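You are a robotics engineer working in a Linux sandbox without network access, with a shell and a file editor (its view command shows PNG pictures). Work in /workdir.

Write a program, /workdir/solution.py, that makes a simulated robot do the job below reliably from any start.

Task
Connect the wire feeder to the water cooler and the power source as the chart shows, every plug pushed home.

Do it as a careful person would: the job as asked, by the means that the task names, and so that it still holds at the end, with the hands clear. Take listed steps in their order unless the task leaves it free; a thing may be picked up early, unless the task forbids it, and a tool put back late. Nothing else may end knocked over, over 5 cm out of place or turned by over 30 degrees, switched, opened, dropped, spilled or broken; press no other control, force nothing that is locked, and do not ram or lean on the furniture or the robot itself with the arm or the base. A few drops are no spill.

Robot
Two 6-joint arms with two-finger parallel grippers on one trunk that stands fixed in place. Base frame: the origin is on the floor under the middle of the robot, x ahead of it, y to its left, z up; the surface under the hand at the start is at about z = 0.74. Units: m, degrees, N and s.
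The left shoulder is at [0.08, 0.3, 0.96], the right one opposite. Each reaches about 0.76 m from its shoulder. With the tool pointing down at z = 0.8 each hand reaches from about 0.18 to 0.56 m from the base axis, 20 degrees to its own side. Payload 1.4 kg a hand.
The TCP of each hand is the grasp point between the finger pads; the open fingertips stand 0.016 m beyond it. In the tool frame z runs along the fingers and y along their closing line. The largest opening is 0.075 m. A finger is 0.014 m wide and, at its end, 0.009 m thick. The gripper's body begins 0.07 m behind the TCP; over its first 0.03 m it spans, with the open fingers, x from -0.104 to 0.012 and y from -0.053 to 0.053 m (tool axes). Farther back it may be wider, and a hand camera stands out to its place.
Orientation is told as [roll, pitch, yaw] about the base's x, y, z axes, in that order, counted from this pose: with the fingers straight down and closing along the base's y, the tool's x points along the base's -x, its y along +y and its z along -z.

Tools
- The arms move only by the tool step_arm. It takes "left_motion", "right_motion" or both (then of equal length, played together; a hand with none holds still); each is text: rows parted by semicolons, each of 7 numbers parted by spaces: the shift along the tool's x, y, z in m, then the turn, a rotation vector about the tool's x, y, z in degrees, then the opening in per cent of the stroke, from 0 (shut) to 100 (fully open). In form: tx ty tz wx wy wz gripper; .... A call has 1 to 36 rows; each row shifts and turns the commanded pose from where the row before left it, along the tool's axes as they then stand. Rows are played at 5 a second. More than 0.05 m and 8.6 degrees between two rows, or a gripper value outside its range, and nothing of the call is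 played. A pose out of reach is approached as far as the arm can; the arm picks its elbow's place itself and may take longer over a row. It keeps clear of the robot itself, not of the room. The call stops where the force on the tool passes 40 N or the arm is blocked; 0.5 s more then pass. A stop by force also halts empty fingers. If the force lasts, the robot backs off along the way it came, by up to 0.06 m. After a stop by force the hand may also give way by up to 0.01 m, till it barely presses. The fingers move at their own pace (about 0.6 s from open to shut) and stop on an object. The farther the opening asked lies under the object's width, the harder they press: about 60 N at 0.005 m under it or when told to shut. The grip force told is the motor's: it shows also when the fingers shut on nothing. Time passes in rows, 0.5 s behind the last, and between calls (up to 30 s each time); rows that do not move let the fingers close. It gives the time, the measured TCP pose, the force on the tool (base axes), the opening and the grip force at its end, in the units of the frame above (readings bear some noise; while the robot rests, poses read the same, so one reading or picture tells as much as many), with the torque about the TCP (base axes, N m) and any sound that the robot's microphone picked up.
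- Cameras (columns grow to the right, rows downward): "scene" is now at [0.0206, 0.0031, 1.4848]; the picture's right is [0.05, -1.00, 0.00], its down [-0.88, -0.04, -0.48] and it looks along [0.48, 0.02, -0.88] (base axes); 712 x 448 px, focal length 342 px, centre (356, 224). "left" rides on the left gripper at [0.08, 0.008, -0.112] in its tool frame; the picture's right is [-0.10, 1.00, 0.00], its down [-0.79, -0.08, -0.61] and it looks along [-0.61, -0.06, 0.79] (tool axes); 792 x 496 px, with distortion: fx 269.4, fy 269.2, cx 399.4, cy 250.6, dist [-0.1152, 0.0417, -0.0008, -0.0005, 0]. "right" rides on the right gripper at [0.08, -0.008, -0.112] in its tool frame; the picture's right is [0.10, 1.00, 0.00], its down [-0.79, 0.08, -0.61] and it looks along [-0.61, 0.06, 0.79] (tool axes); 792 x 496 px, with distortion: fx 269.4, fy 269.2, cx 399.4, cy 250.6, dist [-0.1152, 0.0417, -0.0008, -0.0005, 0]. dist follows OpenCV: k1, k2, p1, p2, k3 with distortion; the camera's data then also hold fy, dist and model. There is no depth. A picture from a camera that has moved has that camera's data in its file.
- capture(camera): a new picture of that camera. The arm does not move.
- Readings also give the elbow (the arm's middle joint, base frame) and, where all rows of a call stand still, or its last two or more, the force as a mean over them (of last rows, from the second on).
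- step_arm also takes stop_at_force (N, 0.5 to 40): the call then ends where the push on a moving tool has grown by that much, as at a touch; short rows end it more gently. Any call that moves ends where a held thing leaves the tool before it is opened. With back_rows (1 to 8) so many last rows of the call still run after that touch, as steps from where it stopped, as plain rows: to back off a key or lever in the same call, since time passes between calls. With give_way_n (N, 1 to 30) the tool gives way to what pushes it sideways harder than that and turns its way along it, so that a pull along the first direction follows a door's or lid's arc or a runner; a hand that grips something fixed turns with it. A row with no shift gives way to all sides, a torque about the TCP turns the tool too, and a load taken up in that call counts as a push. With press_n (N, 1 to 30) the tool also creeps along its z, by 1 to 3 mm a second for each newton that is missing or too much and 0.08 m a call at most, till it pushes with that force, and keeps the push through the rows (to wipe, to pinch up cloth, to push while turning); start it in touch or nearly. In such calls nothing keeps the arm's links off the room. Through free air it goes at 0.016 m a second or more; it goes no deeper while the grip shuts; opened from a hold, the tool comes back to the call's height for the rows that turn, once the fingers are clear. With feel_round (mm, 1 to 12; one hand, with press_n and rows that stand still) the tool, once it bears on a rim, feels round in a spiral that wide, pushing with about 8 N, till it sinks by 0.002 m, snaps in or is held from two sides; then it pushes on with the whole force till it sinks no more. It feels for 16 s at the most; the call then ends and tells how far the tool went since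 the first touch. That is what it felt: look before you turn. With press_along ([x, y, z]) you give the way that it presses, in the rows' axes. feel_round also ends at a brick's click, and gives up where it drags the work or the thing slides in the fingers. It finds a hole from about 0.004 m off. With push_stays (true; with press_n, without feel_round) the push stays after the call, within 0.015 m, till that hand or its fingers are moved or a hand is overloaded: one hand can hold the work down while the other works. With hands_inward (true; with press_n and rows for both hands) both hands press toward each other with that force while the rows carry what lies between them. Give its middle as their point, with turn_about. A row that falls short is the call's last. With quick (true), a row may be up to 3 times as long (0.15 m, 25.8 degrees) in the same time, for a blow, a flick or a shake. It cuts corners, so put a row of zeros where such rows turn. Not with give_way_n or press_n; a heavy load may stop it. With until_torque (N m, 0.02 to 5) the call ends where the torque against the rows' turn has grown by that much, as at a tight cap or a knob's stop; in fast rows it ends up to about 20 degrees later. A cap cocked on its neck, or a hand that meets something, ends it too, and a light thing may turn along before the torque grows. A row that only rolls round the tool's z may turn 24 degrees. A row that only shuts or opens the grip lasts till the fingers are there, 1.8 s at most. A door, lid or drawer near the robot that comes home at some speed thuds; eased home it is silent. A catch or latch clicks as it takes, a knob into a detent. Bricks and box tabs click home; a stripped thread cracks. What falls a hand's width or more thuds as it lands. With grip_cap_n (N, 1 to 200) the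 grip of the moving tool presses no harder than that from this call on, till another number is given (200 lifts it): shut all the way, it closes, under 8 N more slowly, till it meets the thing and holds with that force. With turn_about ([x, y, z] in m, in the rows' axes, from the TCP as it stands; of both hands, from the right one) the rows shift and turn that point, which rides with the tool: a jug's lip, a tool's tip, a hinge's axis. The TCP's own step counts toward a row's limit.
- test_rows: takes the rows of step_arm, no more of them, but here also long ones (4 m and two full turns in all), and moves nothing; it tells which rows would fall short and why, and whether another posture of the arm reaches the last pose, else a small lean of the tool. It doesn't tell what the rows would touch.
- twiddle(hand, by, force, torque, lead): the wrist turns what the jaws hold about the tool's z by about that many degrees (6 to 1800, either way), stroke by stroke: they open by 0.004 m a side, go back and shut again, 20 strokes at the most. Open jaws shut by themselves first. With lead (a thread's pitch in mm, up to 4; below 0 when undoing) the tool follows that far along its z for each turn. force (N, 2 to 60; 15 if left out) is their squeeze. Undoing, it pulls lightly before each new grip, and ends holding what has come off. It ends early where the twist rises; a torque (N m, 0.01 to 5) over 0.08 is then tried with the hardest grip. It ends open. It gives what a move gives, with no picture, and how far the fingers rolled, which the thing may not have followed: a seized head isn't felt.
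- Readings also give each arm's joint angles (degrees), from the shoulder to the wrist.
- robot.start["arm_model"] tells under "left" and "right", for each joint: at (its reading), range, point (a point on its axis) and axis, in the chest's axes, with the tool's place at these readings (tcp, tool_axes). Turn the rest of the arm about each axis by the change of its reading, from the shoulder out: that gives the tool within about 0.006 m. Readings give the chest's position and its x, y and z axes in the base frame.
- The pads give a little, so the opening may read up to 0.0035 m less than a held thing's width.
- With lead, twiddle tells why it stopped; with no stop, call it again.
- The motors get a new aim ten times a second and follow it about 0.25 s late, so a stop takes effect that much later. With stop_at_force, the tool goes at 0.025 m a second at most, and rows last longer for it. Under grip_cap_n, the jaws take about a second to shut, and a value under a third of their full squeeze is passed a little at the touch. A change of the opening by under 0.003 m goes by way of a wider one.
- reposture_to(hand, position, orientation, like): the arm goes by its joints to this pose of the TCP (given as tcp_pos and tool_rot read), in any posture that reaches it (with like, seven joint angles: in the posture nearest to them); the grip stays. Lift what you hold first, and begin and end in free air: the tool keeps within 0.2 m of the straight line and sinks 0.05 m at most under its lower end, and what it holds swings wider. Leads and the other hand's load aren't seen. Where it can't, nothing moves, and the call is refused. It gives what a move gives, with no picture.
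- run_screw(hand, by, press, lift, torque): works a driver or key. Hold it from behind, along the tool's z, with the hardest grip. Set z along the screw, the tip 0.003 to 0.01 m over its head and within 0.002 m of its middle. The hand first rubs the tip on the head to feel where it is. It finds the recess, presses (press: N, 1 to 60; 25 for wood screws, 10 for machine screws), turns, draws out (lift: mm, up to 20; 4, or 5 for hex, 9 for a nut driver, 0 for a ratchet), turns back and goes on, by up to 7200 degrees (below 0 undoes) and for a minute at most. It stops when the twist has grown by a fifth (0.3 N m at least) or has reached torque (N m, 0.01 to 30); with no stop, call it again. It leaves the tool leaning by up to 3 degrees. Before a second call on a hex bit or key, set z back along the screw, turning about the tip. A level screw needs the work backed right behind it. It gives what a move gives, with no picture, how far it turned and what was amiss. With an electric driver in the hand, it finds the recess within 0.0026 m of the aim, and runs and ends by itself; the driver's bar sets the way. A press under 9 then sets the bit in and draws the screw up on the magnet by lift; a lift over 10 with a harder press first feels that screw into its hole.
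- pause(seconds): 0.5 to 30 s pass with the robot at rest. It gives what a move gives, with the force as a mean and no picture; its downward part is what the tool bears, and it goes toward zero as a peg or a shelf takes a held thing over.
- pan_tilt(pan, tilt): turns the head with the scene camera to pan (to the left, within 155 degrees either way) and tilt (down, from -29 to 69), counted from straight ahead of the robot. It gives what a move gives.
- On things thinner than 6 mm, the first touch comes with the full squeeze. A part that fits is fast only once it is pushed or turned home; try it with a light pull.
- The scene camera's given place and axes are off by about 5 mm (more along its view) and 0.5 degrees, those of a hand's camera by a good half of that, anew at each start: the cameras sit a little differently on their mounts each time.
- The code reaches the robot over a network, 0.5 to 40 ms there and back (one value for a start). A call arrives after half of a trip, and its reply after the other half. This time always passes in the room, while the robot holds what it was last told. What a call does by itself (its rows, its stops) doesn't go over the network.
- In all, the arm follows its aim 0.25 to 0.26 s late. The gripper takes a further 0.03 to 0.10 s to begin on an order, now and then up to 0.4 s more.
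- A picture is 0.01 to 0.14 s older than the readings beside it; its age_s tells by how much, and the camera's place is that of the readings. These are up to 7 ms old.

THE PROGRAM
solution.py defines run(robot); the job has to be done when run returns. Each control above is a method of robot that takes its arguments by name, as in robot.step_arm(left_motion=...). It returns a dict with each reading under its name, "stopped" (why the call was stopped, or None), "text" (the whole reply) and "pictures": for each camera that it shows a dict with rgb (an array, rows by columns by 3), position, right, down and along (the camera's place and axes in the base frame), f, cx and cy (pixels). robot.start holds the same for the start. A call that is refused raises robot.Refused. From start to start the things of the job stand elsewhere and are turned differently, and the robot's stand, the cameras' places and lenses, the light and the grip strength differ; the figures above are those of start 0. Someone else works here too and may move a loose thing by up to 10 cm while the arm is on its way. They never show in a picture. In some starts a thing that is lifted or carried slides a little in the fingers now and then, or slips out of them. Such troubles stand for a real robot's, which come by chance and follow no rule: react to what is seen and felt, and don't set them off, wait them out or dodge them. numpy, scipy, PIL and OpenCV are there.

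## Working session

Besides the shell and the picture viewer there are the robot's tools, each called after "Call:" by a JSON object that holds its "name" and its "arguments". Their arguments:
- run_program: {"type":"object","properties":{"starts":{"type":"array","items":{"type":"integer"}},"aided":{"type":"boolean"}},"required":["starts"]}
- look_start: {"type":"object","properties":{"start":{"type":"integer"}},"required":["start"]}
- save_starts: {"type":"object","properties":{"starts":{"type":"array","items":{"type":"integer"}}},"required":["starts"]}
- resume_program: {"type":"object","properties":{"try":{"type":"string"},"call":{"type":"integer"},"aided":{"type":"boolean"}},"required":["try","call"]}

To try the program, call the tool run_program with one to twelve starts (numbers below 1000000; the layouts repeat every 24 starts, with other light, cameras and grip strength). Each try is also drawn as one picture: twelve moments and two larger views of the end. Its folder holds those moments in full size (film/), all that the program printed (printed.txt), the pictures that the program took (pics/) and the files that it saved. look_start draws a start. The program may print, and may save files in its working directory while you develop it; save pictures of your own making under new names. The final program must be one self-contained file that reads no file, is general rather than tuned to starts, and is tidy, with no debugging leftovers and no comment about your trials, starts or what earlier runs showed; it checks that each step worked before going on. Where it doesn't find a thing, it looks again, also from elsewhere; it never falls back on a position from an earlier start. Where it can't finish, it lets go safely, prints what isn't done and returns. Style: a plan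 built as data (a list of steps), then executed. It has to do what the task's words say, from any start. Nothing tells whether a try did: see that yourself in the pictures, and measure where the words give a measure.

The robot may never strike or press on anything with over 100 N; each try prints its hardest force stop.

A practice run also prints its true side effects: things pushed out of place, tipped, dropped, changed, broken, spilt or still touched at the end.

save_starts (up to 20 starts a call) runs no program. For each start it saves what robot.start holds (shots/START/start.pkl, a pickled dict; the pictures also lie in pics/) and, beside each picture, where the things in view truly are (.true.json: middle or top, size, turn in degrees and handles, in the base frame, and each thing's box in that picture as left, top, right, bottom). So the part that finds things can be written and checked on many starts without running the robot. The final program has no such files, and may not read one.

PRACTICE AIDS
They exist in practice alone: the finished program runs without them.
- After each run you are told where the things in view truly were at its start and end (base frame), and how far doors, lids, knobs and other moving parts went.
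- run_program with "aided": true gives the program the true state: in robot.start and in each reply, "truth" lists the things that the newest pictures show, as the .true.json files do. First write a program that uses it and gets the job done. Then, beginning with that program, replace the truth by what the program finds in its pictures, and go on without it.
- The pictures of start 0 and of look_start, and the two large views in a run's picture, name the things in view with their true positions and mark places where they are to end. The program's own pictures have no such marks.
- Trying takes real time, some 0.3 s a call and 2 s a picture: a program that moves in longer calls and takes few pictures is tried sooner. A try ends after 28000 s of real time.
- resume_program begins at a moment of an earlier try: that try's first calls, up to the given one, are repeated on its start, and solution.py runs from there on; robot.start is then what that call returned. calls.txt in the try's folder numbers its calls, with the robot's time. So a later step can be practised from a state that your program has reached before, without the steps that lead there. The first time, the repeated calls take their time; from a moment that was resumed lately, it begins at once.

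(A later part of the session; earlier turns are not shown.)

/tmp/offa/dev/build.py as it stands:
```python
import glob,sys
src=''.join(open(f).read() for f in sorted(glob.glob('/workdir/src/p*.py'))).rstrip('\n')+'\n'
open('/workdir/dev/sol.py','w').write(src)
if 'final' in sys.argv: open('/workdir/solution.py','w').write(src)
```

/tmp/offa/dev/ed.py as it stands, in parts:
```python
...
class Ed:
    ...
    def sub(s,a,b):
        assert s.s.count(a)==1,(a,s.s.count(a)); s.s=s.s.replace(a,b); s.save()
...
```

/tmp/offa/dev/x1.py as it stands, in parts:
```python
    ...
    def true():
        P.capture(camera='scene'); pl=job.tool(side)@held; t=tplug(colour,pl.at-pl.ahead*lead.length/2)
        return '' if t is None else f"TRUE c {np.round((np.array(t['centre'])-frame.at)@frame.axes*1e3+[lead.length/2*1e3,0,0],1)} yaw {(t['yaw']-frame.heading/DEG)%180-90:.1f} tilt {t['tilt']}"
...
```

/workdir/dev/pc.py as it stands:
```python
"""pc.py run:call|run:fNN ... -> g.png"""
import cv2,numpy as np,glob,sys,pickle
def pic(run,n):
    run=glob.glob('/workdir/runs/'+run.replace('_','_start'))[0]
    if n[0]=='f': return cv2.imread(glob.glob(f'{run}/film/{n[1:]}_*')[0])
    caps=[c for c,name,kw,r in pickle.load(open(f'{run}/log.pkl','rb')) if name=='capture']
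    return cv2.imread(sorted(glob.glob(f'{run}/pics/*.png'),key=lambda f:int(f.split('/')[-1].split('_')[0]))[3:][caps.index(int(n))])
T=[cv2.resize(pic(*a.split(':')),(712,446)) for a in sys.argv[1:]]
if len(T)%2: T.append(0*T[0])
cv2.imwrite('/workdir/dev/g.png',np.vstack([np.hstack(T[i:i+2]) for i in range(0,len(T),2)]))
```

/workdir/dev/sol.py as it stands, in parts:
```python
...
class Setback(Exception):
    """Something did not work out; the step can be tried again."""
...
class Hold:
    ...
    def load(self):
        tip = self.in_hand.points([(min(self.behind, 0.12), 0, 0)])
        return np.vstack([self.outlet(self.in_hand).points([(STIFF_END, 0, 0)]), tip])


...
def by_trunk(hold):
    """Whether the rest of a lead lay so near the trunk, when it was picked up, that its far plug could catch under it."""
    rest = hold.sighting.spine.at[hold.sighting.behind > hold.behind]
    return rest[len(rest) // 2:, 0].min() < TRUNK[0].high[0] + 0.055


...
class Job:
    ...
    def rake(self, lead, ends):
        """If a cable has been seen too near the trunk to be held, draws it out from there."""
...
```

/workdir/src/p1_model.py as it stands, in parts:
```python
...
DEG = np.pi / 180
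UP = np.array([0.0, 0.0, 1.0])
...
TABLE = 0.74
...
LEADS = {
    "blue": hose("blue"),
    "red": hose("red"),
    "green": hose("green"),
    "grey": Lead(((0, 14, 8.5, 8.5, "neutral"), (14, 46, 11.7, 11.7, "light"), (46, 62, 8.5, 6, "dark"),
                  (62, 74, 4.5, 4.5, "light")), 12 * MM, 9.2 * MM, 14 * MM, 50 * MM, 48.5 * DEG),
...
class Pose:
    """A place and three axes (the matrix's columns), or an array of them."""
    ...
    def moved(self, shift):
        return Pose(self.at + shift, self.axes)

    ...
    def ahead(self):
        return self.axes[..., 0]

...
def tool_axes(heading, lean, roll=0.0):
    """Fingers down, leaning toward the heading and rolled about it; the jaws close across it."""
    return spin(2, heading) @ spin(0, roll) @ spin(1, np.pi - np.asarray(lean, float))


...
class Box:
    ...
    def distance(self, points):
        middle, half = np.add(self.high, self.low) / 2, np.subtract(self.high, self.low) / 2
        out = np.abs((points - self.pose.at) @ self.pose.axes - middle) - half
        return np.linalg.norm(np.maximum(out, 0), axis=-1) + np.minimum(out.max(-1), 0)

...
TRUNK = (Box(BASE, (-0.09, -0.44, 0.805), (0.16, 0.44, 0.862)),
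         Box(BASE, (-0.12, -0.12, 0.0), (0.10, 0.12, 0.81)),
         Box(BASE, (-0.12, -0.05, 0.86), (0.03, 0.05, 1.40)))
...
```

```bash
cd /workdir; cat src/p7*.py | sed -n 420,660p
```

```text
            unseen = 0 if match > PLUG_MATCH else unseen + 1
            if unseen > 2:
                raise Setback("the plug does not hang where it should")
            self.body.wait(1.5)
        raise Setback("the plug keeps swinging")

    def reach_for_hanging(self, far):
        """Brings the free hand up to the plug that hangs from this hold. One that a kink keeps aside is brought over first."""
        side, lead = other(far.side), far.lead
        self.body.grip[side] = STROKE
        expected = facing(self.room(side), lead, self.hanging(far.side)[-1])
        self.go({side: taking_poses(lead, expected)[0]})
        seen = self.watch_hanging(side, lead, expected)
        if far.ready and self.misses < 2 and seen.at[2] > expected.at[2] + 0.05:
            raise Setback("the cable lies on the hand that holds it")
        if np.linalg.norm(seen.at - expected.at) > 0.05:
            outlet = self.outlet(far.side)
            self.go({far.side: shifted_pose(self.room(far.side), far, outlet, expected.at - seen.at)}, pace=0.3)
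            seen = self.watch_hanging(side, lead, expected.moved(seen.at - expected.at + self.outlet(far.side).at - outlet.at))
        plug = facing(self.room(side), lead, seen)
        if plug.axes[:, 2] @ seen.axes[:, 2] < np.cos(25 * DEG):
            self.go({side: taking_poses(lead, plug)[0]})
        return plug

    def take_hanging(self, far):
        """Takes the plug that hangs from the other hand's hold, ready for its socket, after a look at it from three sides."""
        side, lead, sights = other(far.side), far.lead, []
        plug = self.reach_for_hanging(far)
        self.way_out[side], *lookouts, _ = taking_poses(lead, plug)
        for tool in lookouts:
            self.glide(side, tool, pace=0.7, rest=1)
            sights.append(Sight(self.look(side)))
        plug, cable, match = fit_hanging(sights, lead, plug, 0.025)
        if match < 2 * PLUG_MATCH:
            raise Setback("the plug does not hang still")
        self.settle(side, taking_poses(lead, eased(self.room(side), lead, clear_of_cable(lead, plug, cable)))[-1])
        self.close_on(ready_hold(side, far.colour), plug)
        far.cable -= np.clip((plug.at - self.hanging(far.side).at[-1])[2] - 0.02, 0, 0.1)

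    def mouth(self, hold):
        """The socket for a held plug, rolled to suit the hand."""
        room = Room(hold.side, self.calibration, [end for end in self.seated if end != (hold.colour, hold.machine)])
        return plugging_pose(room, hold.lead, self.calibration.socket(hold.machine, hold.colour), hold.plug)

    def plug_in(self, hold):
        """Takes a held plug to its socket, with the other end following if that is held too, and pushes it home."""
        side, partner, mouth = hold.side, self.holds.get(other(hold.side)), self.mouth(hold)
        panel = self.calibration.panel(hold.machine)
        toward_middle = np.copysign(1, (panel.at - mouth.at) @ panel.axes[:, 1] + 0.01 * SIDES[side]) * panel.axes[:, 1]
        beside_label = (0.047 if hold.colour == "black" else 0.038) * toward_middle
        goals = {side: mouth.moved(0.004 * UP - 0.028 * mouth.ahead + beside_label) @ hold.plug.inverse()}
        if partner:
            goals[partner.side] = following_pose(self.room_beside(partner.side, goals[side]), partner,
                                                 socket_outlet(self.calibration, hold.colour, hold.machine))
            self.spread()
        self.go(goals)
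        seen = held_plug(self.look(side, machine=hold.machine), hold.lead, self.tool(side) @ hold.plug)
        hold.plug = self.tool(side).inverse() @ seen
        if abs(self.body.opening[side] - hold.width) > 0.002 or askew(hold.lead, hold.plug):
            hold.ready = False
            raise Setback("the plug has slid in the fingers")
        hold.pushes += 1
        hold.ready = hold.pushes < len(STROKES)
        self.way_out[side] = self.mouth(hold).moved(-0.028 * mouth.ahead) @ hold.plug.inverse()
        self.glide(side, self.way_out[side], rest=1)
        self.look(side)
        mouth = self.mouth(hold)
        Push(self, hold, mouth).run(STROKES[hold.pushes - 1])
        self.seated.append((hold.colour, hold.machine))
        del self.holds[side]
        self.way_out[side] = self.tool(side).moved(0.035 * mouth.axes[:, 2] - 0.02 * mouth.ahead)

    def unplug(self, colour):
        """Draws a lead's only seated plug out again, so that the other one can be taken afresh."""
        side = next(side for side in SIDES if (colour, machine_for(colour, side)) in self.seated)
        hold, partner = replace(ready_hold(side, colour), plug=nominal_plug(LEADS[colour])), self.holds.get(other(side))

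        def poses():
            mouth = self.mouth(hold)
            plug = mouth.moved(hold.lead.pin * mouth.ahead)
            return mouth, plug, plug.moved(0.04 * mouth.axes[:, 2] - 0.02 * mouth.ahead) @ hold.plug.inverse()

        above = poses()[2]
        if partner:
            self.go({partner.side: following_pose(self.room_beside(partner.side, above), partner, self.anchor(colour))})
        self.body.grip[side] = open_for(hold.radius)
        self.go({side: above})
        self.look(side, machine=hold.machine)
        mouth, plug, self.way_out[side] = poses()
        self.settle(side, plug @ hold.plug.inverse())
        self.close_on(hold, plug)
        if not Push(self, self.holds[side], mouth).pull(0):
            del self.holds[side]
            raise Setback("the plug does not come out")
        self.seated.remove((colour, hold.machine))
        self.way_out[side] = mouth.moved(-0.03 * mouth.ahead) @ self.holds[side].plug.inverse()

    def back_away(self):
        while self.way_out:
            self.glide(*self.way_out.popitem())

    def check_holds(self):
        """Notes what has slid in the fingers or out of them."""
        for side, hold in list(self.holds.items()):
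            width = self.body.opening[side]
            if width < 0.004 or self.snags > 2:
                print(f"The {hold.colour} lead {'is caught' if self.snags > 2 else 'has slipped'}, and the {side} hand gives it up.")
                del self.holds[side]
                self.snags = min(self.snags, 2)
            elif abs(width - hold.width) > 0.002:
                hold.ready = False

    def free_hands(self):
        """Opens, backs away and parks each hand that has nothing to hold, in spite of setbacks."""
        for _ in range(3):
            try:
                self.check_holds()
                free = [side for side in SIDES if side not in self.holds]
                for side in free:
                    if self.body.grip[side] == 0:
                        self.body.set_grip(side, min(STROKE, self.body.opening[side] + 0.015))
                self.back_away()
                for side in free:
                    self.park(side)
                return
            except Setback as setback:
                print(f"Freeing the hands: {setback}")

    def attempt(self, action, *details):
        try:
            action(*details)
        except (Setback, ValueError) as setback:
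            print(f"Setback: {setback}")
            self.snags += isinstance(setback, Snag)
        self.free_hands()

    def next_move(self, colour):
        """Does the next thing toward seating a lead. Both plugs are taken ready first, so that neither end falls off the bench."""
        holds = sorted(self.holds.values(), key=lambda hold: (hold.ready, hold.machine != "feeder"))
        if len(holds) == len(self.open_machines(colour)) and holds[0].ready:
            self.plug_in(holds[0])
        elif self.anchor(colour):
            self.unplug(colour)
        elif not holds:
            self.pick_up(colour)
        elif len(holds) == 2:
            self.let_go(holds[0])
            self.take_hanging(holds[1])
        elif self.misses > 3:
            self.put_down(holds[0])
        else:
            self.hoist(holds[0])
            self.take_hanging(holds[0])

    def lay_all_down(self):
        for side in 2 * list(self.holds):
            if side in self.holds:
                self.attempt(self.let_go if len(self.holds) == 2 else self.put_down, self.holds[side])
        self.holds.clear()
        self.free_hands()

    def look_close(self, side):
        tool, _ = self.lookout(side, (0.1, 0.12 * SIDES[side], 0, 47 * DEG))
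        if tool:
            self.go({side: tool})
            if self.look(side, wide=True).anchored and side not in self.arms:
                self.arms.append(side)

    # --- the steps

    def get_bearings(self):
        """Finds the machines, and the errors of the cameras and of the arms."""
        pictures = self.robot.start["pictures"]
        self.look("scene", pictures["scene"])
        self.arms = [side for side in SIDES if self.look(side, pictures[side], wide=True).anchored]
        self.free_hands()
        self.look("scene")
        for side in SIDES:
            self.attempt(self.look_close, side)

    def lay_out(self, colour, lifted=False):
        """Lays one end of a lead out to the side, where it stays in reach when the other leads hang over the bench."""
        self.tried = []
        for _ in range(0 if self.anchor(colour) else 3):
            if not self.holds:
                self.attempt(self.pick_up, colour)
        if lifted and self.holds:
            self.attempt(self.hoist, *self.holds.values())
        self.lay_all_down()

    def uncover(self, colour):
        """Lifts off what lies on a lead near the bench's edge, since that would fall when the lead is hoisted."""
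        bench = self.bench("scene")
        for rider in LEADS:
            crossing = self.calibration.front.inverse().points(bench.crossing(LEADS[rider], LEADS[colour]))
            if rider != colour and (crossing[:, 0] < -0.16).any():
                self.lay_out(rider, lifted=True)

    def connect(self, colour):
        """Brings this lead's plugs into their sockets, unless they sit there."""
        self.tried, self.searches = [], 0
        for _ in range(MOVES):
            if self.searches < SEARCHES and self.open_machines(colour):
                self.attempt(self.next_move, colour)
        self.lay_all_down()

    def report(self):
        for colour, ends in CHART.items():
            for machine in self.open_machines(colour):
                print(f"Not done: the {colour} lead is not in {dict(ends)[machine]} of the {machine}.")


def make_plan():
    """The leads go in from right to left, and lower sockets before the ones over them. A second round makes good what is missing."""
    return [
        ("get_bearings",),
        ("uncover", "black"),
        ("connect", "black"),
        ("uncover", "green"),
        ("connect", "green"),
        ("uncover", "grey"),
        ("connect", "grey"),
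        ("lay_out", "red"),
        ("connect", "blue"),
        ("connect", "red"),
        *(("connect", colour) for colour in ("black", "green", "grey", "blue", "red")),
        ("report",),
    ]


def run(robot):
    job = Job(robot)
    for action, *details in make_plan():
        getattr(job, action)(*details)
```

```bash
cd /workdir; cat solution.py; ls runs/040_start70 runs/040_start70/film; cat runs/040_start70/log.txt | head -80
```

```text
import sys; sys.path.insert(0,'/workdir/dev')
import harness, sol
def run(robot):
    near=any(t['name']=='black plug' and t['centre'][0]<0.2 for t in robot.start['truth'] if 'centre' in t) or not any(t['name']=='black plug' for t in robot.start['truth'])
    colour='black' if near or sum(t['name']=='black plug' for t in robot.start['truth'])<2 else 'blue'
    def trial(job):
        for _ in range(6):
            if len(job.holds)<2: job.attempt(job.next_move,colour)
        print(colour,len(job.holds))
    sol.Job.trial=trial
    sol.make_plan=lambda:[('get_bearings',),('trial',)]
    harness.judge=lambda job:''
    harness.run(robot,1,600)
runs/040_start70:
calls.txt
film
film.png
log.pkl
log.txt
pics
printed.txt
snap_000_look.pkl
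snap_003_look.pkl
snap_005_look.pkl
snap_008_look.pkl
snap_009_step.pkl
snap_010_look.pkl
snap_012_look.pkl
snap_016_step.pkl
snap_018_step.pkl
snap_019_step.pkl
snap_021_step.pkl
snap_022_step.pkl
snap_023_look.pkl
solution.py

runs/040_start70/film:
00_0s.png
01_6s.png
02_16s.png
03_24s.png
04_24s.png
05_41s.png
06_50s.png
07_70s.png
08_76s.png
09_76s.png
10_87s.png
11_90s.png
[9 24s] arms ['left', 'right'] mounted {'left', 'right'}
[10 24s] hold R 6/-8@-56 s130 flip l-20 r0 m7 match 0.37 T(3 -0.6 2.0) tilt 83
[12 35s] look right False drift [-0.  0. -0.] [0. 0. 0.] [-0.1  0.7  0.8  2.5 -0.7 -0.6]
[12 35s] aimed [ 0.1 -4.4] 1.9 
[15 41s] shut 0.0096 F [-1.  -0.9  5.9] tool err [3.8 2.2 4.8] [0.3 1.9 0.1]
[16 42s] hoist R
[16 42s] carry R 14/-41@-88 h6
[17 50s] carry R 14/-45@-85 h48 r60
[18 55s]    | stopped in row 21 (right hand): the force on the tool passed its limit at 40 N (the readings are from after the stop); t
[18 55s] !! Setback: a move was stopped in row 21 (right hand): the force on the tool passed its limit at 40 N (the readings are from after the stop); the commanded pose is now the measured one
[18 55s] hoist R
[18 55s] carry R 14/-41@-88 h6
[19 61s] !! Setback: the right arm fell short
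[19 61s] hoist R
[19 61s] carry R 14/-41@-88 h6
[20 65s] carry R 10/-40@-70 h48 r60
[21 70s] !! Setback: the right arm fell short
[21 70s] hoist R
[21 70s] carry R 14/-41@-88 h6
[22 76s]    | stopped in row 16 (right hand): the force on the tool passed its limit at 53 N (the readings are from after the stop); t
[22 76s] !! Setback: a move was stopped in row 16 (right hand): the force on the tool passed its limit at 53 N (the readings are from after the stop); the commanded pose is now the measured one
[22 76s] down R
[23 76s] carry R 20/-39@-88 h7
```

```bash
cd /workdir/dev; python3 pc.py 040_70:f04 040_70:f05 040_70:f06 040_70:f07; python3 path2.py 040_start70 15 19 1 | head -40
```

```text
15 right 6/-8 h2 | 6/-8 h2
16 right 6/-8 h3 | 6/-8 h5
17 right 6/-8 h6 | 6/-8 h8 | 7/-8 h8 | 8/-8 h7 | 8/-10 h8 | 8/-12 h8 | 9/-13 h8 | 9/-15 h8 | 9/-17 h8 | 9/-18 h8 | 9/-20 h8 | 10/-22 h8 | 11/-24 h8 | 11/-26 h8 | 12/-28 h8 | 12/-30 h7 | 13/-32 h7 | 13/-34 h7 | 13/-36 h7 | 13/-37 h7 | 13/-39 h7 | 14/-41 h7 | 14/-41 h7
18 right 14/-41 h9 | 14/-42 h11 | 14/-42 h14 | 14/-42 h16 | 14/-42 h18 | 14/-42 h20 | 14/-42 h22 | 14/-43 h24 | 14/-43 h26 | 14/-43 h28 | 14/-43 h30 | 14/-43 h32 | 14/-43 h34 | 15/-44 h36 | 15/-44 h38 | 15/-44 h40 | 15/-44 h42 | 15/-44 h44 | 15/-45 h46 | 15/-45 h49 | 15/-45 h49
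19 right 20/-42 h37 | 19/-42 h35 | 19/-42 h33 | 19/-42 h31 | 18/-42 h29 | 18/-42 h27 | 17/-41 h25 | 17/-41 h23 | 16/-41 h21 | 16/-41 h19 | 16/-41 h17 | 15/-41 h15 | 15/-41 h13 | 14/-41 h11 | 14/-41 h9 | 14/-41 h7 | 14/-41 h7
```

View /workdir/dev/g.png

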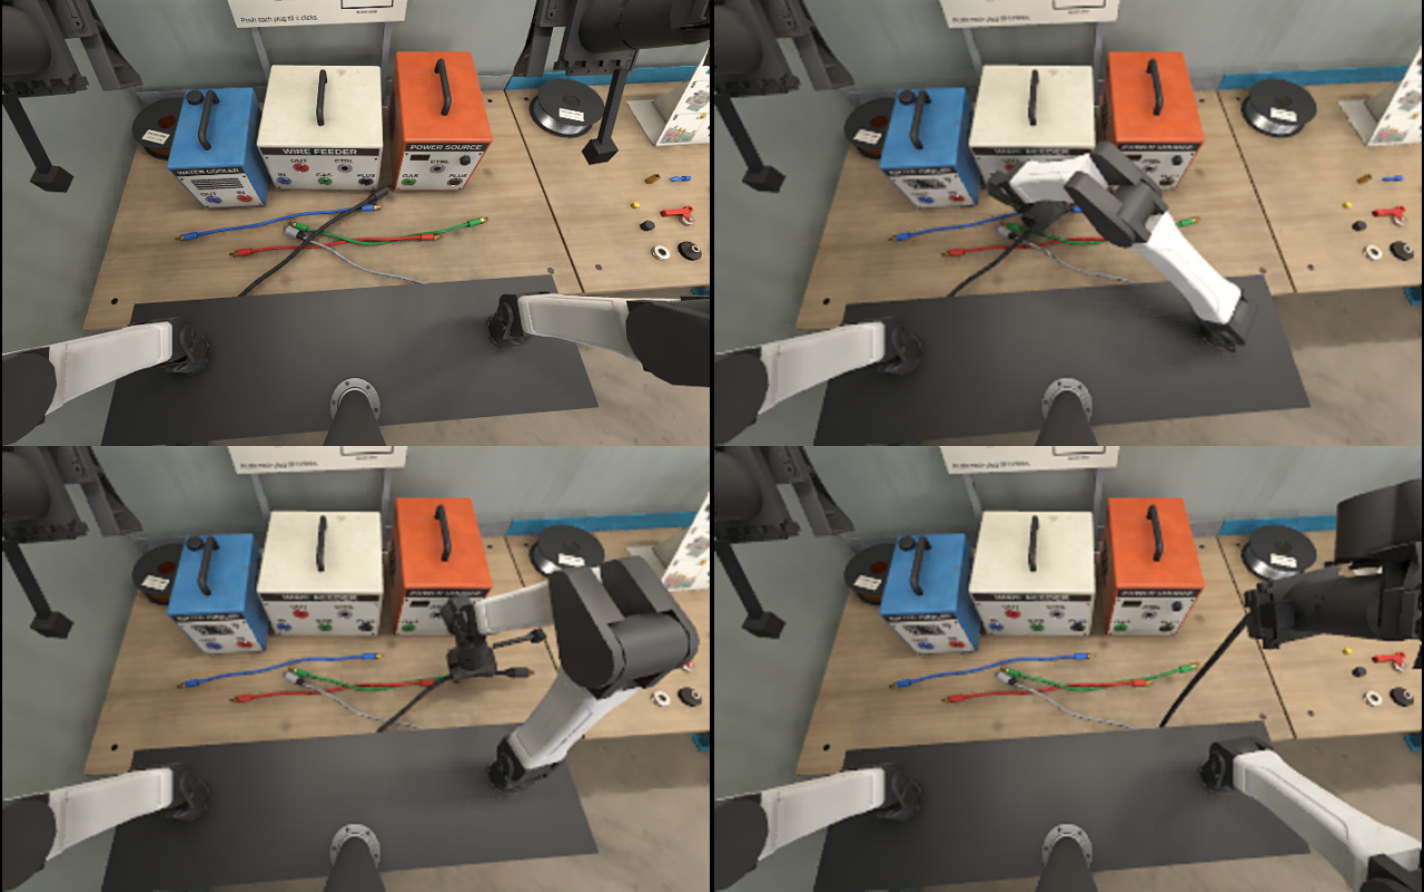

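```bash
cd /workdir; ls shots | head -50; python3 - <<'E'
import json,glob,pickle
for s in (22,0,12):
    for f in sorted(glob.glob(f'shots/{s}/pics/*.true.json'))[:3]:
        t=json.load(open(f))
        t=t if isinstance(t,list) else t.get('things',t)
        print(f)
        for x in t:
            if 'plug' in x['name'] or x['name'] in ('wire feeder','water cooler','power source'): print('  ',x['name'],x.get('centre') or x.get('top'),x.get('size'),x.get('turn'))
E
cat src/p5_motion.py | sed -n 1,140p
```

```text
0
1
10
11
12
13
14
15
16
17
18
19
2
20
21
22
23
3
4
5
6
7
8
9
shots/22/pics/000_left.true.json
   blue plug [0.354, 0.416, 0.749] [0.018, 0.018, 0.056] None
   blue plug [0.407, -0.077, 0.749] [0.018, 0.018, 0.056] None
   red plug [0.3, 0.27, 0.749] [0.018, 0.018, 0.056] None
   red plug [0.309, -0.226, 0.749] [0.018, 0.018, 0.056] None
   green plug [0.365, 0.124, 0.75] [0.018, 0.018, 0.057] None
   green plug [0.345, -0.36, 0.749] [0.018, 0.018, 0.057] None
   grey plug [0.345, 0.134, 0.752] [0.024, 0.024, 0.062] None
   grey plug [0.164, -0.328, 0.752] [0.024, 0.024, 0.062] None
   black plug [0.142, 0.317, 0.753] [0.026, 0.026, 0.082] None
   black plug [0.448, -0.105, 0.755] [0.026, 0.026, 0.082] None
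   water cooler [0.554, 0.294, 0.861] [0.17, 0.24, 0.243] None
shots/22/pics/000_right.true.json
   blue plug [0.354, 0.416, 0.749] [0.018, 0.018, 0.056] None
   blue plug [0.407, -0.077, 0.749] [0.018, 0.018, 0.056] None
   red plug [0.3, 0.27, 0.749] [0.018, 0.018, 0.056] None
   red plug [0.309, -0.226, 0.749] [0.018, 0.018, 0.056] None
   green plug [0.365, 0.124, 0.75] [0.018, 0.018, 0.057] None
   green plug [0.345, -0.36, 0.749] [0.018, 0.018, 0.057] None
   grey plug [0.345, 0.134, 0.752] [0.024, 0.024, 0.062] None
   grey plug [0.164, -0.328, 0.752] [0.024, 0.024, 0.062] None
   black plug [0.142, 0.317, 0.753] [0.026, 0.026, 0.082] None
   black plug [0.448, -0.105, 0.755] [0.026, 0.026, 0.082] None
   water cooler [0.554, 0.294, 0.861] [0.17, 0.24, 0.243] None
shots/22/pics/000_scene.true.json
   blue plug [0.354, 0.416, 0.749] [0.018, 0.018, 0.056] None
   blue plug [0.407, -0.077, 0.749] [0.018, 0.018, 0.056] None
   red plug [0.3, 0.27, 0.749] [0.018, 0.018, 0.056] None
   red plug [0.309, -0.226, 0.749] [0.018, 0.018, 0.056] None
   green plug [0.365, 0.124, 0.75] [0.018, 0.018, 0.057] None
   green plug [0.345, -0.36, 0.749] [0.018, 0.018, 0.057] None
   grey plug [0.345, 0.134, 0.752] [0.024, 0.024, 0.062] None
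   grey plug [0.164, -0.328, 0.752] [0.024, 0.024, 0.062] None
   black plug [0.142, 0.317, 0.753] [0.026, 0.026, 0.082] None
   black plug [0.448, -0.105, 0.755] [0.026, 0.026, 0.082] None
   water cooler [0.554, 0.294, 0.861] [0.17, 0.24, 0.243] None
shots/0/pics/000_left.true.json
   blue plug [0.384, 0.397, 0.749] [0.018, 0.018, 0.056] None
   blue plug [0.381, -0.099, 0.749] [0.018, 0.018, 0.056] None
   red plug [0.347, 0.441, 0.749] [0.018, 0.018, 0.056] None
   red plug [0.299, -0.052, 0.749] [0.018, 0.018, 0.056] None
   green plug [0.336, 0.13, 0.749] [0.018, 0.018, 0.057] None
   green plug [0.32, -0.367, 0.749] [0.018, 0.018, 0.057] None
   grey plug [0.244, 0.118, 0.752] [0.024, 0.024, 0.062] None
   grey plug [0.252, -0.384, 0.752] [0.024, 0.024, 0.062] None
   black plug [0.179, 0.275, 0.753] [0.026, 0.026, 0.082] None
   black plug [0.174, -0.247, 0.753] [0.026, 0.026, 0.082] None
   water cooler [0.56, 0.3, 0.861] [0.17, 0.24, 0.243] None
shots/0/pics/000_right.true.json
   blue plug [0.384, 0.397, 0.749] [0.018, 0.018, 0.056] None
   blue plug [0.381, -0.099, 0.749] [0.018, 0.018, 0.056] None
   red plug [0.347, 0.441, 0.749] [0.018, 0.018, 0.056] None
   red plug [0.299, -0.052, 0.749] [0.018, 0.018, 0.056] None
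   green plug [0.336, 0.13, 0.749] [0.018, 0.018, 0.057] None
   green plug [0.32, -0.367, 0.749] [0.018, 0.018, 0.057] None
   grey plug [0.244, 0.118, 0.752] [0.024, 0.024, 0.062] None
   grey plug [0.252, -0.384, 0.752] [0.024, 0.024, 0.062] None
   black plug [0.179, 0.275, 0.753] [0.026, 0.026, 0.082] None
   black plug [0.174, -0.247, 0.753] [0.026, 0.026, 0.082] None
   water cooler [0.56, 0.3, 0.861] [0.17, 0.24, 0.243] None
shots/0/pics/000_scene.true.json
   blue plug [0.384, 0.397, 0.749] [0.018, 0.018, 0.056] None
   blue plug [0.381, -0.099, 0.749] [0.018, 0.018, 0.056] None
   red plug [0.347, 0.441, 0.749] [0.018, 0.018, 0.056] None
   red plug [0.299, -0.052, 0.749] [0.018, 0.018, 0.056] None
   green plug [0.336, 0.13, 0.749] [0.018, 0.018, 0.057] None
   green plug [0.32, -0.367, 0.749] [0.018, 0.018, 0.057] None
   grey plug [0.244, 0.118, 0.752] [0.024, 0.024, 0.062] None
   grey plug [0.252, -0.384, 0.752] [0.024, 0.024, 0.062] None
   black plug [0.179, 0.275, 0.753] [0.026, 0.026, 0.082] None
   black plug [0.174, -0.247, 0.753] [0.026, 0.026, 0.082] None
   water cooler [0.56, 0.3, 0.861] [0.17, 0.24, 0.243] None
shots/12/pics/000_left.true.json
   blue plug [0.063, 0.555, 0.749] [0.018, 0.018, 0.056] None
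   blue plug [0.479, 0.287, 0.759] [0.018, 0.018, 0.056] None
   red plug [0.155, 0.442, 0.749] [0.018, 0.018, 0.056] None
   red plug [0.56, 0.156, 0.749] [0.018, 0.018, 0.056] None
   green plug [0.399, 0.376, 0.749] [0.018, 0.018, 0.057] None
   green plug [0.722, -0.002, 0.749] [0.018, 0.018, 0.057] None
   grey plug [0.21, 0.295, 0.752] [0.024, 0.024, 0.062] None
   grey plug [0.547, -0.076, 0.752] [0.024, 0.024, 0.062] None
   black plug [0.49, 0.037, 0.753] [0.026, 0.026, 0.082] None
   water cooler [0.356, 0.615, 0.861] [0.17, 0.24, 0.243] None
   wire feeder [0.538, 0.443, 0.861] [0.29, 0.27, 0.243] None
shots/12/pics/000_right.true.json
   blue plug [0.063, 0.555, 0.749] [0.018, 0.018, 0.056] None
   blue plug [0.479, 0.287, 0.759] [0.018, 0.018, 0.056] None
   red plug [0.155, 0.442, 0.749] [0.018, 0.018, 0.056] None
   red plug [0.56, 0.156, 0.749] [0.018, 0.018, 0.056] None
   green plug [0.399, 0.376, 0.749] [0.018, 0.018, 0.057] None
   green plug [0.722, -0.002, 0.749] [0.018, 0.018, 0.057] None
   grey plug [0.21, 0.295, 0.752] [0.024, 0.024, 0.062] None
   grey plug [0.547, -0.076, 0.752] [0.024, 0.024, 0.062] None
   black plug [0.49, 0.037, 0.753] [0.026, 0.026, 0.082] None
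   water cooler [0.356, 0.615, 0.861] [0.17, 0.24, 0.243] None
   wire feeder [0.538, 0.443, 0.861] [0.29, 0.27, 0.243] None
shots/12/pics/000_scene.true.json
   blue plug [0.063, 0.555, 0.749] [0.018, 0.018, 0.056] None
   blue plug [0.479, 0.287, 0.759] [0.018, 0.018, 0.056] None
   red plug [0.155, 0.442, 0.749] [0.018, 0.018, 0.056] None
   red plug [0.56, 0.156, 0.749] [0.018, 0.018, 0.056] None
   green plug [0.399, 0.376, 0.749] [0.018, 0.018, 0.057] None
   green plug [0.722, -0.002, 0.749] [0.018, 0.018, 0.057] None
   grey plug [0.21, 0.295, 0.752] [0.024, 0.024, 0.062] None
   grey plug [0.547, -0.076, 0.752] [0.024, 0.024, 0.062] None
   black plug [0.49, 0.037, 0.753] [0.026, 0.026, 0.082] None
   water cooler [0.356, 0.615, 0.861] [0.17, 0.24, 0.243] None
   wire feeder [0.538, 0.443, 0.861] [0.29, 0.27, 0.243] None
# ------------------------------------------------------------------------------ moving the arms

PARKED = np.array([0, -15, 78, 62, 90, 0]) * DEG
JOINT_LEVER = np.array([0.4, 0.45, 0.35, 0.25, 0.2, 0.12])
ROW_SHIFT, ROW_TURN = 0.048, 8.4 * DEG
FINGER_COUNT = 2 * len(FINGER_BALLS)


class Setback(Exception):
    """Something did not work out; the step can be tried again."""


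class Snag(Setback):
    """A move was stopped."""


def other(side):
    return "left" if side == "right" else "right"


def rows_needed(start, end):
    cosine = (np.sum(start.axes * end.axes, (-2, -1)) - 1) / 2
    return np.maximum(np.linalg.norm(end.at - start.at, axis=-1) / ROW_SHIFT,
                      np.arccos(np.clip(cosine, -1, 1)) / ROW_TURN)


class Body:
    """The robot's readings and commands. Its poses are as the arms read them, not calibrated."""

    def __init__(self, robot):
        self.robot = robot
        self.note(robot.start)
        self.aim = dict(self.read)
        self.grip = {side: STROKE for side in SIDES}

    def note(self, reply):
        self.read, self.opening, self.force = {}, {}, {}
        for side in SIDES:
            turned = Rotation.from_euler("xyz", reply[side + "_tool_rot"], degrees=True).as_matrix()
            self.read[side] = Pose(np.array(reply[side + "_tcp_pos"], float), turned @ np.diag([-1.0, 1, -1]))
            self.opening[side] = float(reply[side + "_opening"])
            self.force[side] = np.array(reply[side + "_contact_force"], float)
        self.heard = " ".join(line for line in reply["text"].splitlines() if line.startswith("heard"))

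    def play(self, paths, pace=1.0, rest=0, **options):
        """Takes the commanded poses, in step, along straight lines through the paths, then rests for some rows."""
        rows = {side: [] for side in paths}
        for poses in zip(*paths.values()):
            count = int(max(rows_needed(self.aim[side], pose) for side, pose in zip(paths, poses)) / pace) + 1
            for side, pose in zip(paths, poses):
                line = self.aim[side].toward(pose, np.linspace(0, 1, count + 1))
                steps = line[:-1].inverse() @ line[1:]
                rows[side] += list(np.column_stack([steps.at, turn_vector(steps.axes) / DEG]))
                self.aim[side] = pose
        texts = {side: [" ".join(f"{value:.5f}" for value in (*row, min(100 * self.grip[side] / STROKE, 100)))
                        for row in rows[side] + [np.zeros(6)] * rest] for side in paths}
        for first in range(0, max(map(len, texts.values())), 36):
            try:
                reply = self.robot.step_arm(**{side + "_motion": ";".join(texts[side][first:first + 36]) for side in paths}, **options)
                self.note(reply)
                trouble = reply["stopped"]
            except self.robot.Refused as refusal:
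                trouble = f"refused: {refusal}"
            if trouble:
                self.aim.update({side: self.read[side] for side in paths})
                raise Snag(f"a move was {trouble}")

    def move(self, paths, **options):
        """Like play, but counted from where the tools have got to, which takes out their lag."""
        self.aim.update({side: self.read[side] for side in paths})
        self.play(paths, **options)

    def wait(self, seconds):
        self.note(self.robot.pause(seconds=seconds))

    def set_grip(self, side, opening):
        self.grip[side] = opening
        self.play({side: []}, rest=2)


def gap_between(balls, far_balls):
    """How much farther apart two arms are than they have to be."""
    (centres, radii), (far_centres, far_radii) = balls, far_balls
    apart = np.linalg.norm(centres[..., ::2, None, :] - far_centres[..., None, ::2, :], axis=-1)
    return (apart - radii[::2, None] - far_radii[::2]).min((-2, -1)) - 0.03


def socket_outlet(calibration, colour, machine):
    """Where the cable leaves a plug that sits in this socket."""
    lead = LEADS[colour]
    return calibration.socket(machine, colour) @ level(lead.pin - lead.length, 0, 0, np.pi)


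def hanging_loop(first, last):
    """Points along the drooping cable between two outlets."""
    t = np.linspace(0, 1, 24)[:, None]
    arm = 0.75 * (CABLE_LENGTH - 0.7 * np.linalg.norm(first.at - last.at))
    bulge = 3 * t * (1 - t) * arm * ((1 - t) * first.ahead + t * last.ahead)
    return first.at + t * t * (3 - 2 * t) * (last.at - first.at) + bulge - 0.05 * (4 * t * (1 - t)) ** 1.5 * UP


def dangling(outlets, length):
    """Poses, with x onward, along a cable that hangs free from an outlet. The first index counts along it."""
    lengths = np.linspace(0, length, 31).reshape((-1,) + (1,) * outlets.heading.ndim)
    slant = np.arccos(np.clip(-outlets.ahead[..., 2], -1, 1)) * np.exp(-lengths / BEND_LENGTH)
    steps = np.stack([np.sin(slant), 0 * slant, -np.cos(slant)], -1) * length / 30
    return Pose(outlets.at, spin(2, outlets.heading)) @ Pose(np.cumsum(steps, 0) - (steps + steps[0]) / 2, spin(1, np.pi / 2 - slant))


class Room:
    """What one arm has to keep clear of: firm things, the other arm's balls, and the leads that hang from their sockets."""

    def __init__(self, side, calibration, seated, far_balls=None, far_lead=-UP):
        self.side, self.calibration, self.far_balls = side, calibration, far_balls
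        self.firm = [*calibration.boxes(seated), *TRUNK, *SHOULDERS,
                     Box(calibration.panel("cooler"), (-0.5, WALL + 0.02, -1), (1, 1, 1))]
        outlets = [[socket_outlet(calibration, *end) for end in seated if end[0] == colour] for colour in LEADS]
        self.loops = np.vstack([far_lead] + [hanging_loop(ends[0], ends[-1]) for ends in outlets if ends])

    def leeway(self, q):
        """How far the joints are from their limits, counted as a gap."""
        read = self.calibration.read_joints(self.side, q)
        return 0.15 * np.minimum(read - JOINT_RANGE[:, 0], JOINT_RANGE[:, 1] - read).min(-1) - overstretched(q)

    def reaches(self, tools):
        return self.leeway(self.calibration.joints(self.side, tools)) > 0.002

    def least_turn(self, angles, tools_at):
        """For many tool poses that depend on an angle: the smallest that lets the arm reach at ease, and its merit."""
        angles = np.array(angles) * DEG
        leeway = np.array([self.leeway(self.calibration.joints(self.side, tools_at(angle))) for angle in angles])
        merit = np.where(leeway > 0.002, np.minimum(leeway - 0.014, 0), -1) - 0.012 * np.abs(angles)[:, None]
        return angles[merit.argmax(0)], merit.max(0)

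    def clearance(self, q, opening):
        """The least gap between the arm and anything firm."""
        centres, radii = self.calibration.balls(self.side, q, opening)
        gap = np.min([box.distance(centres) for box in self.firm], 0)
        gap[..., -len(WRIST_BALLS) - 9:] -= 0.006
        gap[..., -2:] += 0.05
```

```bash
cd /workdir; for s in 66 90 68 67 72 96; do echo == $s; grep -E 'hold |carry|!!|rake' runs/040_start$s/log.txt | cut -c1-150 | head -9; done; sed -n 1,200p dev/dr.py; cat src/p4_leads.py | sed -n 1,330p | grep -n "class Sighting" -A22
```

```text
== 66
[10 24s] hold L -3/+45@74 s28 l0 r-15 m9 match 0.46 T(1 3.7 0.0) tilt 91
[16 38s] carry L 16/+45@90 h6
[17 44s] carry L 24/-2@-180 h67 dip-75 r105
[25 67s] carry L 26/+4@-176 h64 dip-76 r101
== 90
[10 24s] hold L -4/+45@74 s28 l0 r-15 m9 match 0.61 T(-1 4.7 0.0) tilt 91
[16 38s] carry L 16/+45@90 h6
[17 44s] carry L 23/+1@120 h67 dip-75
[25 66s] carry L 26/+9@118 h61 dip-77
== 68
[10 24s] hold L -1/+45@85 s36 flip l0 r0 m12 match 0.56 T(2 3.7 0.0) tilt 90
[16 39s] carry L 17/+45@91 h6
[17 45s] carry L 8/+1@15 h61 dip-20 r-105
[25 66s] carry L 10/+7@14 h58 dip-20 r-104
== 67
[10 24s] hold R 8/-0@-105 s28 flip l20 r-15 m9 match 0.50 T(-1 -2.4 0.0) tilt 90
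[16 38s] carry R 20/-33@-91 h6
[17 44s] !! Setback: a move was stopped in row 17 (right hand): the force on the tool passed its limit at 42 N (the readings are from after the stop);
[17 44s] carry R 20/-33@-91 h6
[18 47s] !! Setback: a move was stopped in row 5 (right hand): the force on the tool passed its limit at 42 N (the readings are from after the stop); 
[18 47s] carry R 20/-33@-91 h6
[19 51s] !! Setback: a move was stopped in row 5 (right hand): the force on the tool passed its limit at 43 N (the readings are from after the stop); 
[19 51s] !! The blue lead is caught, and the right hand gives it up.
[22 56s] hold R 11/-14@-100 s36 flip l0 r-15 m9 match 0.51 T(-1 -2.0 0.0) tilt 90
== 72
[16 48s] nohold [('33/+28@94', np.float64(0.0), 16), ('31/-8@-81', np.float64(0.0), 16), ('32/+4@94', np.float64(0.0), 17), ('34/-33@-91', np.float64(
[21 62s] !! Setback: the black lead is not in view and in reach
[24 67s] hold L 28/+24@89 s34 l0 r15 m9 match 0.79 T(2 0.5 0.0) tilt 90
[30 82s] carry L 15/+42@89 h6
[31 88s] carry L 15/+31@74 h63 dip-75 r-75
[32 94s] carry L 26/-11@134 h70 dip-60 r165
== 96
[16 49s] nohold [('32/+26@94', np.float64(0.0), 15), ('31/-9@-81', np.float64(0.0), 15), ('31/+4@89', np.float64(0.0), 14), ('34/-30@-91', np.float64(
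[21 64s] !! Setback: the black lead is not in view and in reach
[24 68s] hold L 28/+25@90 s34 l0 r15 m9 match 0.81 T(-1 -1.7 0.0) tilt 90
[30 84s] carry L 15/+42@89 h6
[31 89s] carry L 16/+43@88 h57 dip-20 r-75
[32 95s] carry L 21/-9@88 h70 dip-60 r-120
import sys,glob,pickle,time; sys.path.insert(0,'/workdir/dev')
import harness as H, sol; from sol import *
def test(run,n):
    d='/workdir/runs/'+run; f=sorted(glob.glob(f'{d}/snap_{n:03d}_step.pkl'))[0]; job,_=H.load(f); H.JOB[0]=job
    h=list(job.holds.values())[0]; B=job.body; side=h.side
    print(run,n,H.hs(h),'trunk',by_trunk(h),'mach',by_machines(job.calibration,h))
    def play(paths,**k):
        out=[]
        for p in paths[side]: t=job.calibration.true_tool(side,p); out.append(H.fr(t).split('@')[0]+f' h{(t.at[2]-TABLE)*100:.0f}')
        B.read[side]=B.aim[side]=p; print('      ',' | '.join(out[::2]),np.round(backward(side,p)/DEG).astype(int))
    B.play=play; go=job.go
    def go2(goals,**k):
        t=time.process_time(); print('   >',H.ts(side,goals[side]))
        if '-g' in sys.argv:
            R=Router([Mover(job.room(side),0.03,h.load)],[],0.3); a=R.climb_out(job.joints(side)[None]); b=R.climb_out(job.calibration.joints(side,goals[side])[None])
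            print(np.round(R.gaps(R.straight(a,b,np.linspace(0,1,9)))*1e3).T)
        go(goals); 
    job.go=go2
    try: job.hoist(h)
    except Setback as e: print(e)
for a in sys.argv[1:]:
    if a[0]!='-': r,n=a.split(':'); test(r.replace('_','_start'),int(n))
109:class Sighting:
110-    """One end of a lead: poses along it from the plug's tip backward, and which of them were seen."""
111-    plug: Pose
112-    match: float
113-    spine: Pose
114-    behind: np.ndarray
115-    shown: np.ndarray
116-    bench: "Bench" = field(repr=False)
117-
118-    @property
119-    def credit(self):
120-        """The match, less something where no cable shows right behind the plug."""
121-        return self.match - 0.3 * (1 - self.shown[self.behind > 0.085][:8].mean())
122-
123-    @property
124-    def course(self):
125-        """Points close together from the plug's tip to where the cable no longer shows."""
126-        corners = np.vstack([self.plug.at, self.spine.at[:np.argmax(np.cumsum(self.shown - 0.4)) + 1]])
127-        return outline(corners, 0.003)[:, 0]
128-
129-
130-class Sight:
131-    """What one picture shows where it is not hidden."""
```

```bash
cd /workdir; python3 - <<'E'
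import sys; sys.path.insert(0,'dev')
from ed import Ed
e=Ed('p6')
e.sub('''    """Where a hand drags its end low over the bench, onward and into the open, so that the rest of the lead follows it there."""''',
'''    """Where a hand drags its end low over the bench into the open. From the trunk it also goes onward, so that the rest follows."""''')
e.sub('''    merit = (0.15 * onward - 0.4 * np.abs(back - (0.1 if by_trunk(hold) else 0.16)) - 0.015 * (np.abs(swing) + np.abs(roll))
''','''    best_back, best_onward = (0.1, 0.33) if by_trunk(hold) else (0.16, 0)
    merit = (-0.15 * np.abs(onward - best_onward) - 0.4 * np.abs(back - best_back) - 0.015 * (np.abs(swing) + np.abs(roll))
''')
e.sub('''    behind = Pose(spine.at * [1, 1, 0] + [-0.016, 0, TABLE + 0.018], tool_axes(0, -30 * DEG))
    return behind.moved([0.04, 0, 0.06]), behind, behind.moved([0.09, 0, 0])
''','''    outward = spine.axes[..., 1] * np.sign(spine.axes[..., :1, 1])
    heading = np.arctan2(outward[..., 1], outward[..., 0])
    behind = Pose(spine.at * [1, 1, 0] - 0.016 * outward + (TABLE + 0.018) * UP, tool_axes(heading, -30 * DEG))
    return behind.moved(0.04 * outward + 0.06 * UP), behind, behind.moved(0.09 * outward)
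''')
e.sub('''(TRUNK[0].distance(spine.at + 0.08 * UP) < 0.05) & (np.abs(spine.ahead[:, 1]) > 0.8)''','''(TRUNK[0].distance(spine.at + 0.08 * UP) < 0.09) & (np.abs(spine.ahead[:, 1]) > 0.6)''')
e.sub('''The outermost is the best."""''','''The nearest to its end is the best."""''')
e=Ed('p7')
e.sub('''        if not hold:
            self.searches += 1
            self.rake(LEADS[colour], ends)
            raise Setback(f"the {colour} lead is not in view and in reach")
''','''        if not hold or (by_trunk(hold) and not self.searches):
            self.searches += 1
            self.rake(LEADS[colour], ends)
            raise Setback(f"the {colour} lead was not seen in the open")
''')
e.sub('''        self.tried = []
        for _ in range(0 if''','''        self.tried, self.searches = [], 0
        for _ in range(0 if''')
E
cat dev/ed.py; python3 dev/build.py; grep -n "def tool_axes" -A8 src/p1_model.py; grep -n "rake" dev/harness.py; grep -n "def ends_or_lost" -B2 -A25 src/p4_leads.py; grep -n "def cable_near" -A16 src/p4_leads.py
```

```text
import glob
class Ed:
    def __init__(s,p): s.p=p if '/' in p else glob.glob(f'/workdir/src/{p}_*.py')[0]; s.s=open(s.p).read()
    def sub(s,a,b):
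        assert s.s.count(a)==1,(a,s.s.count(a)); s.s=s.s.replace(a,b); s.save()
    def cut(s,a,b,new):
        i=s.s.index(a); j=s.s.index(b,i) if b else len(s.s); s.s=s.s[:i]+new+s.s[j:]; s.save()
    def save(s): open(s.p,'w').write(s.s)
218:def tool_axes(heading, lean, roll=0.0):
219-    """Fingers down, leaning toward the heading and rolled about it; the jaws close across it."""
220-    return spin(2, heading) @ spin(0, roll) @ spin(1, np.pi - np.asarray(lean, float))
221-
222-
223-@dataclass
224-class Box:
225-    pose: Pose
226-    low: tuple
290-        return ends
291-
292:    def ends_or_lost(self, lead):
293-        """Up to two ends of a lead: those with a plug in view, and failing them those that pass out of sight."""
294-        ends = self.ends(lead)
295-        if len(ends) < 2:
296-            ends += [lost for lost in self.lost_ends(lead) if all(np.linalg.norm(lost.plug.at - end.plug.at) > 0.2 for end in ends)]
297-        return ends[:2]
298-
299-    def plug_near(self, lead, plug):
300-        """The plug that lies about where it is expected, and its match."""
301-        middle = level(lead.length / 2, 0, 0, 0)
302-        return fit_plug(self, lead, lambda x: plug @ middle.inverse() @ level(x[:, 0], x[:, 1], 0, x[:, 2]) @ middle,
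303-                        np.array([0.006, 0.006, 4 * DEG]), 0.01)
304-
305-    def cable_near(self, lead, pose):
306-        """The stretch of cable that lies nearest to where it is expected, and how well it shows."""
307-        along = np.linspace(-0.025, 0.025, 9)
308-
309-        def pose_at(x):
310-            return pose @ level(0, x[:, 0], 0, x[:, 1])
311-
312-        def score(x):
313-            stretch = pose_at(x)
314-            on = self.shows(lead.look, stretch.points(grid(along, np.array([-0.7, 0, 0.7]) * lead.cable_radius, [0])))
315-            beside = self.spill(lead.look, stretch.points(grid(along, np.array([-2, 2]) * lead.cable_radius, [0])))
316-            return on.mean(1) - beside.mean(1) - 4 * np.abs(x[:, 0])
317-
305:    def cable_near(self, lead, pose):
306-        """The stretch of cable that lies nearest to where it is expected, and how well it shows."""
307-        along = np.linspace(-0.025, 0.025, 9)
308-
309-        def pose_at(x):
310-            return pose @ level(0, x[:, 0], 0, x[:, 1])
311-
312-        def score(x):
313-            stretch = pose_at(x)
314-            on = self.shows(lead.look, stretch.points(grid(along, np.array([-0.7, 0, 0.7]) * lead.cable_radius, [0])))
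315-            beside = self.spill(lead.look, stretch.points(grid(along, np.array([-2, 2]) * lead.cable_radius, [0])))
316-            return on.mean(1) - beside.mean(1) - 4 * np.abs(x[:, 0])
317-
318-        x, shown = climb(score, grid(np.arange(-0.03, 0.031, 0.002), np.arange(-24, 25, 8) * DEG), [0.001, 3 * DEG], 4)
319-        return pose_at(x[None])[0], shown
320-
321-    def clutter(self, lead, poses, places):
```

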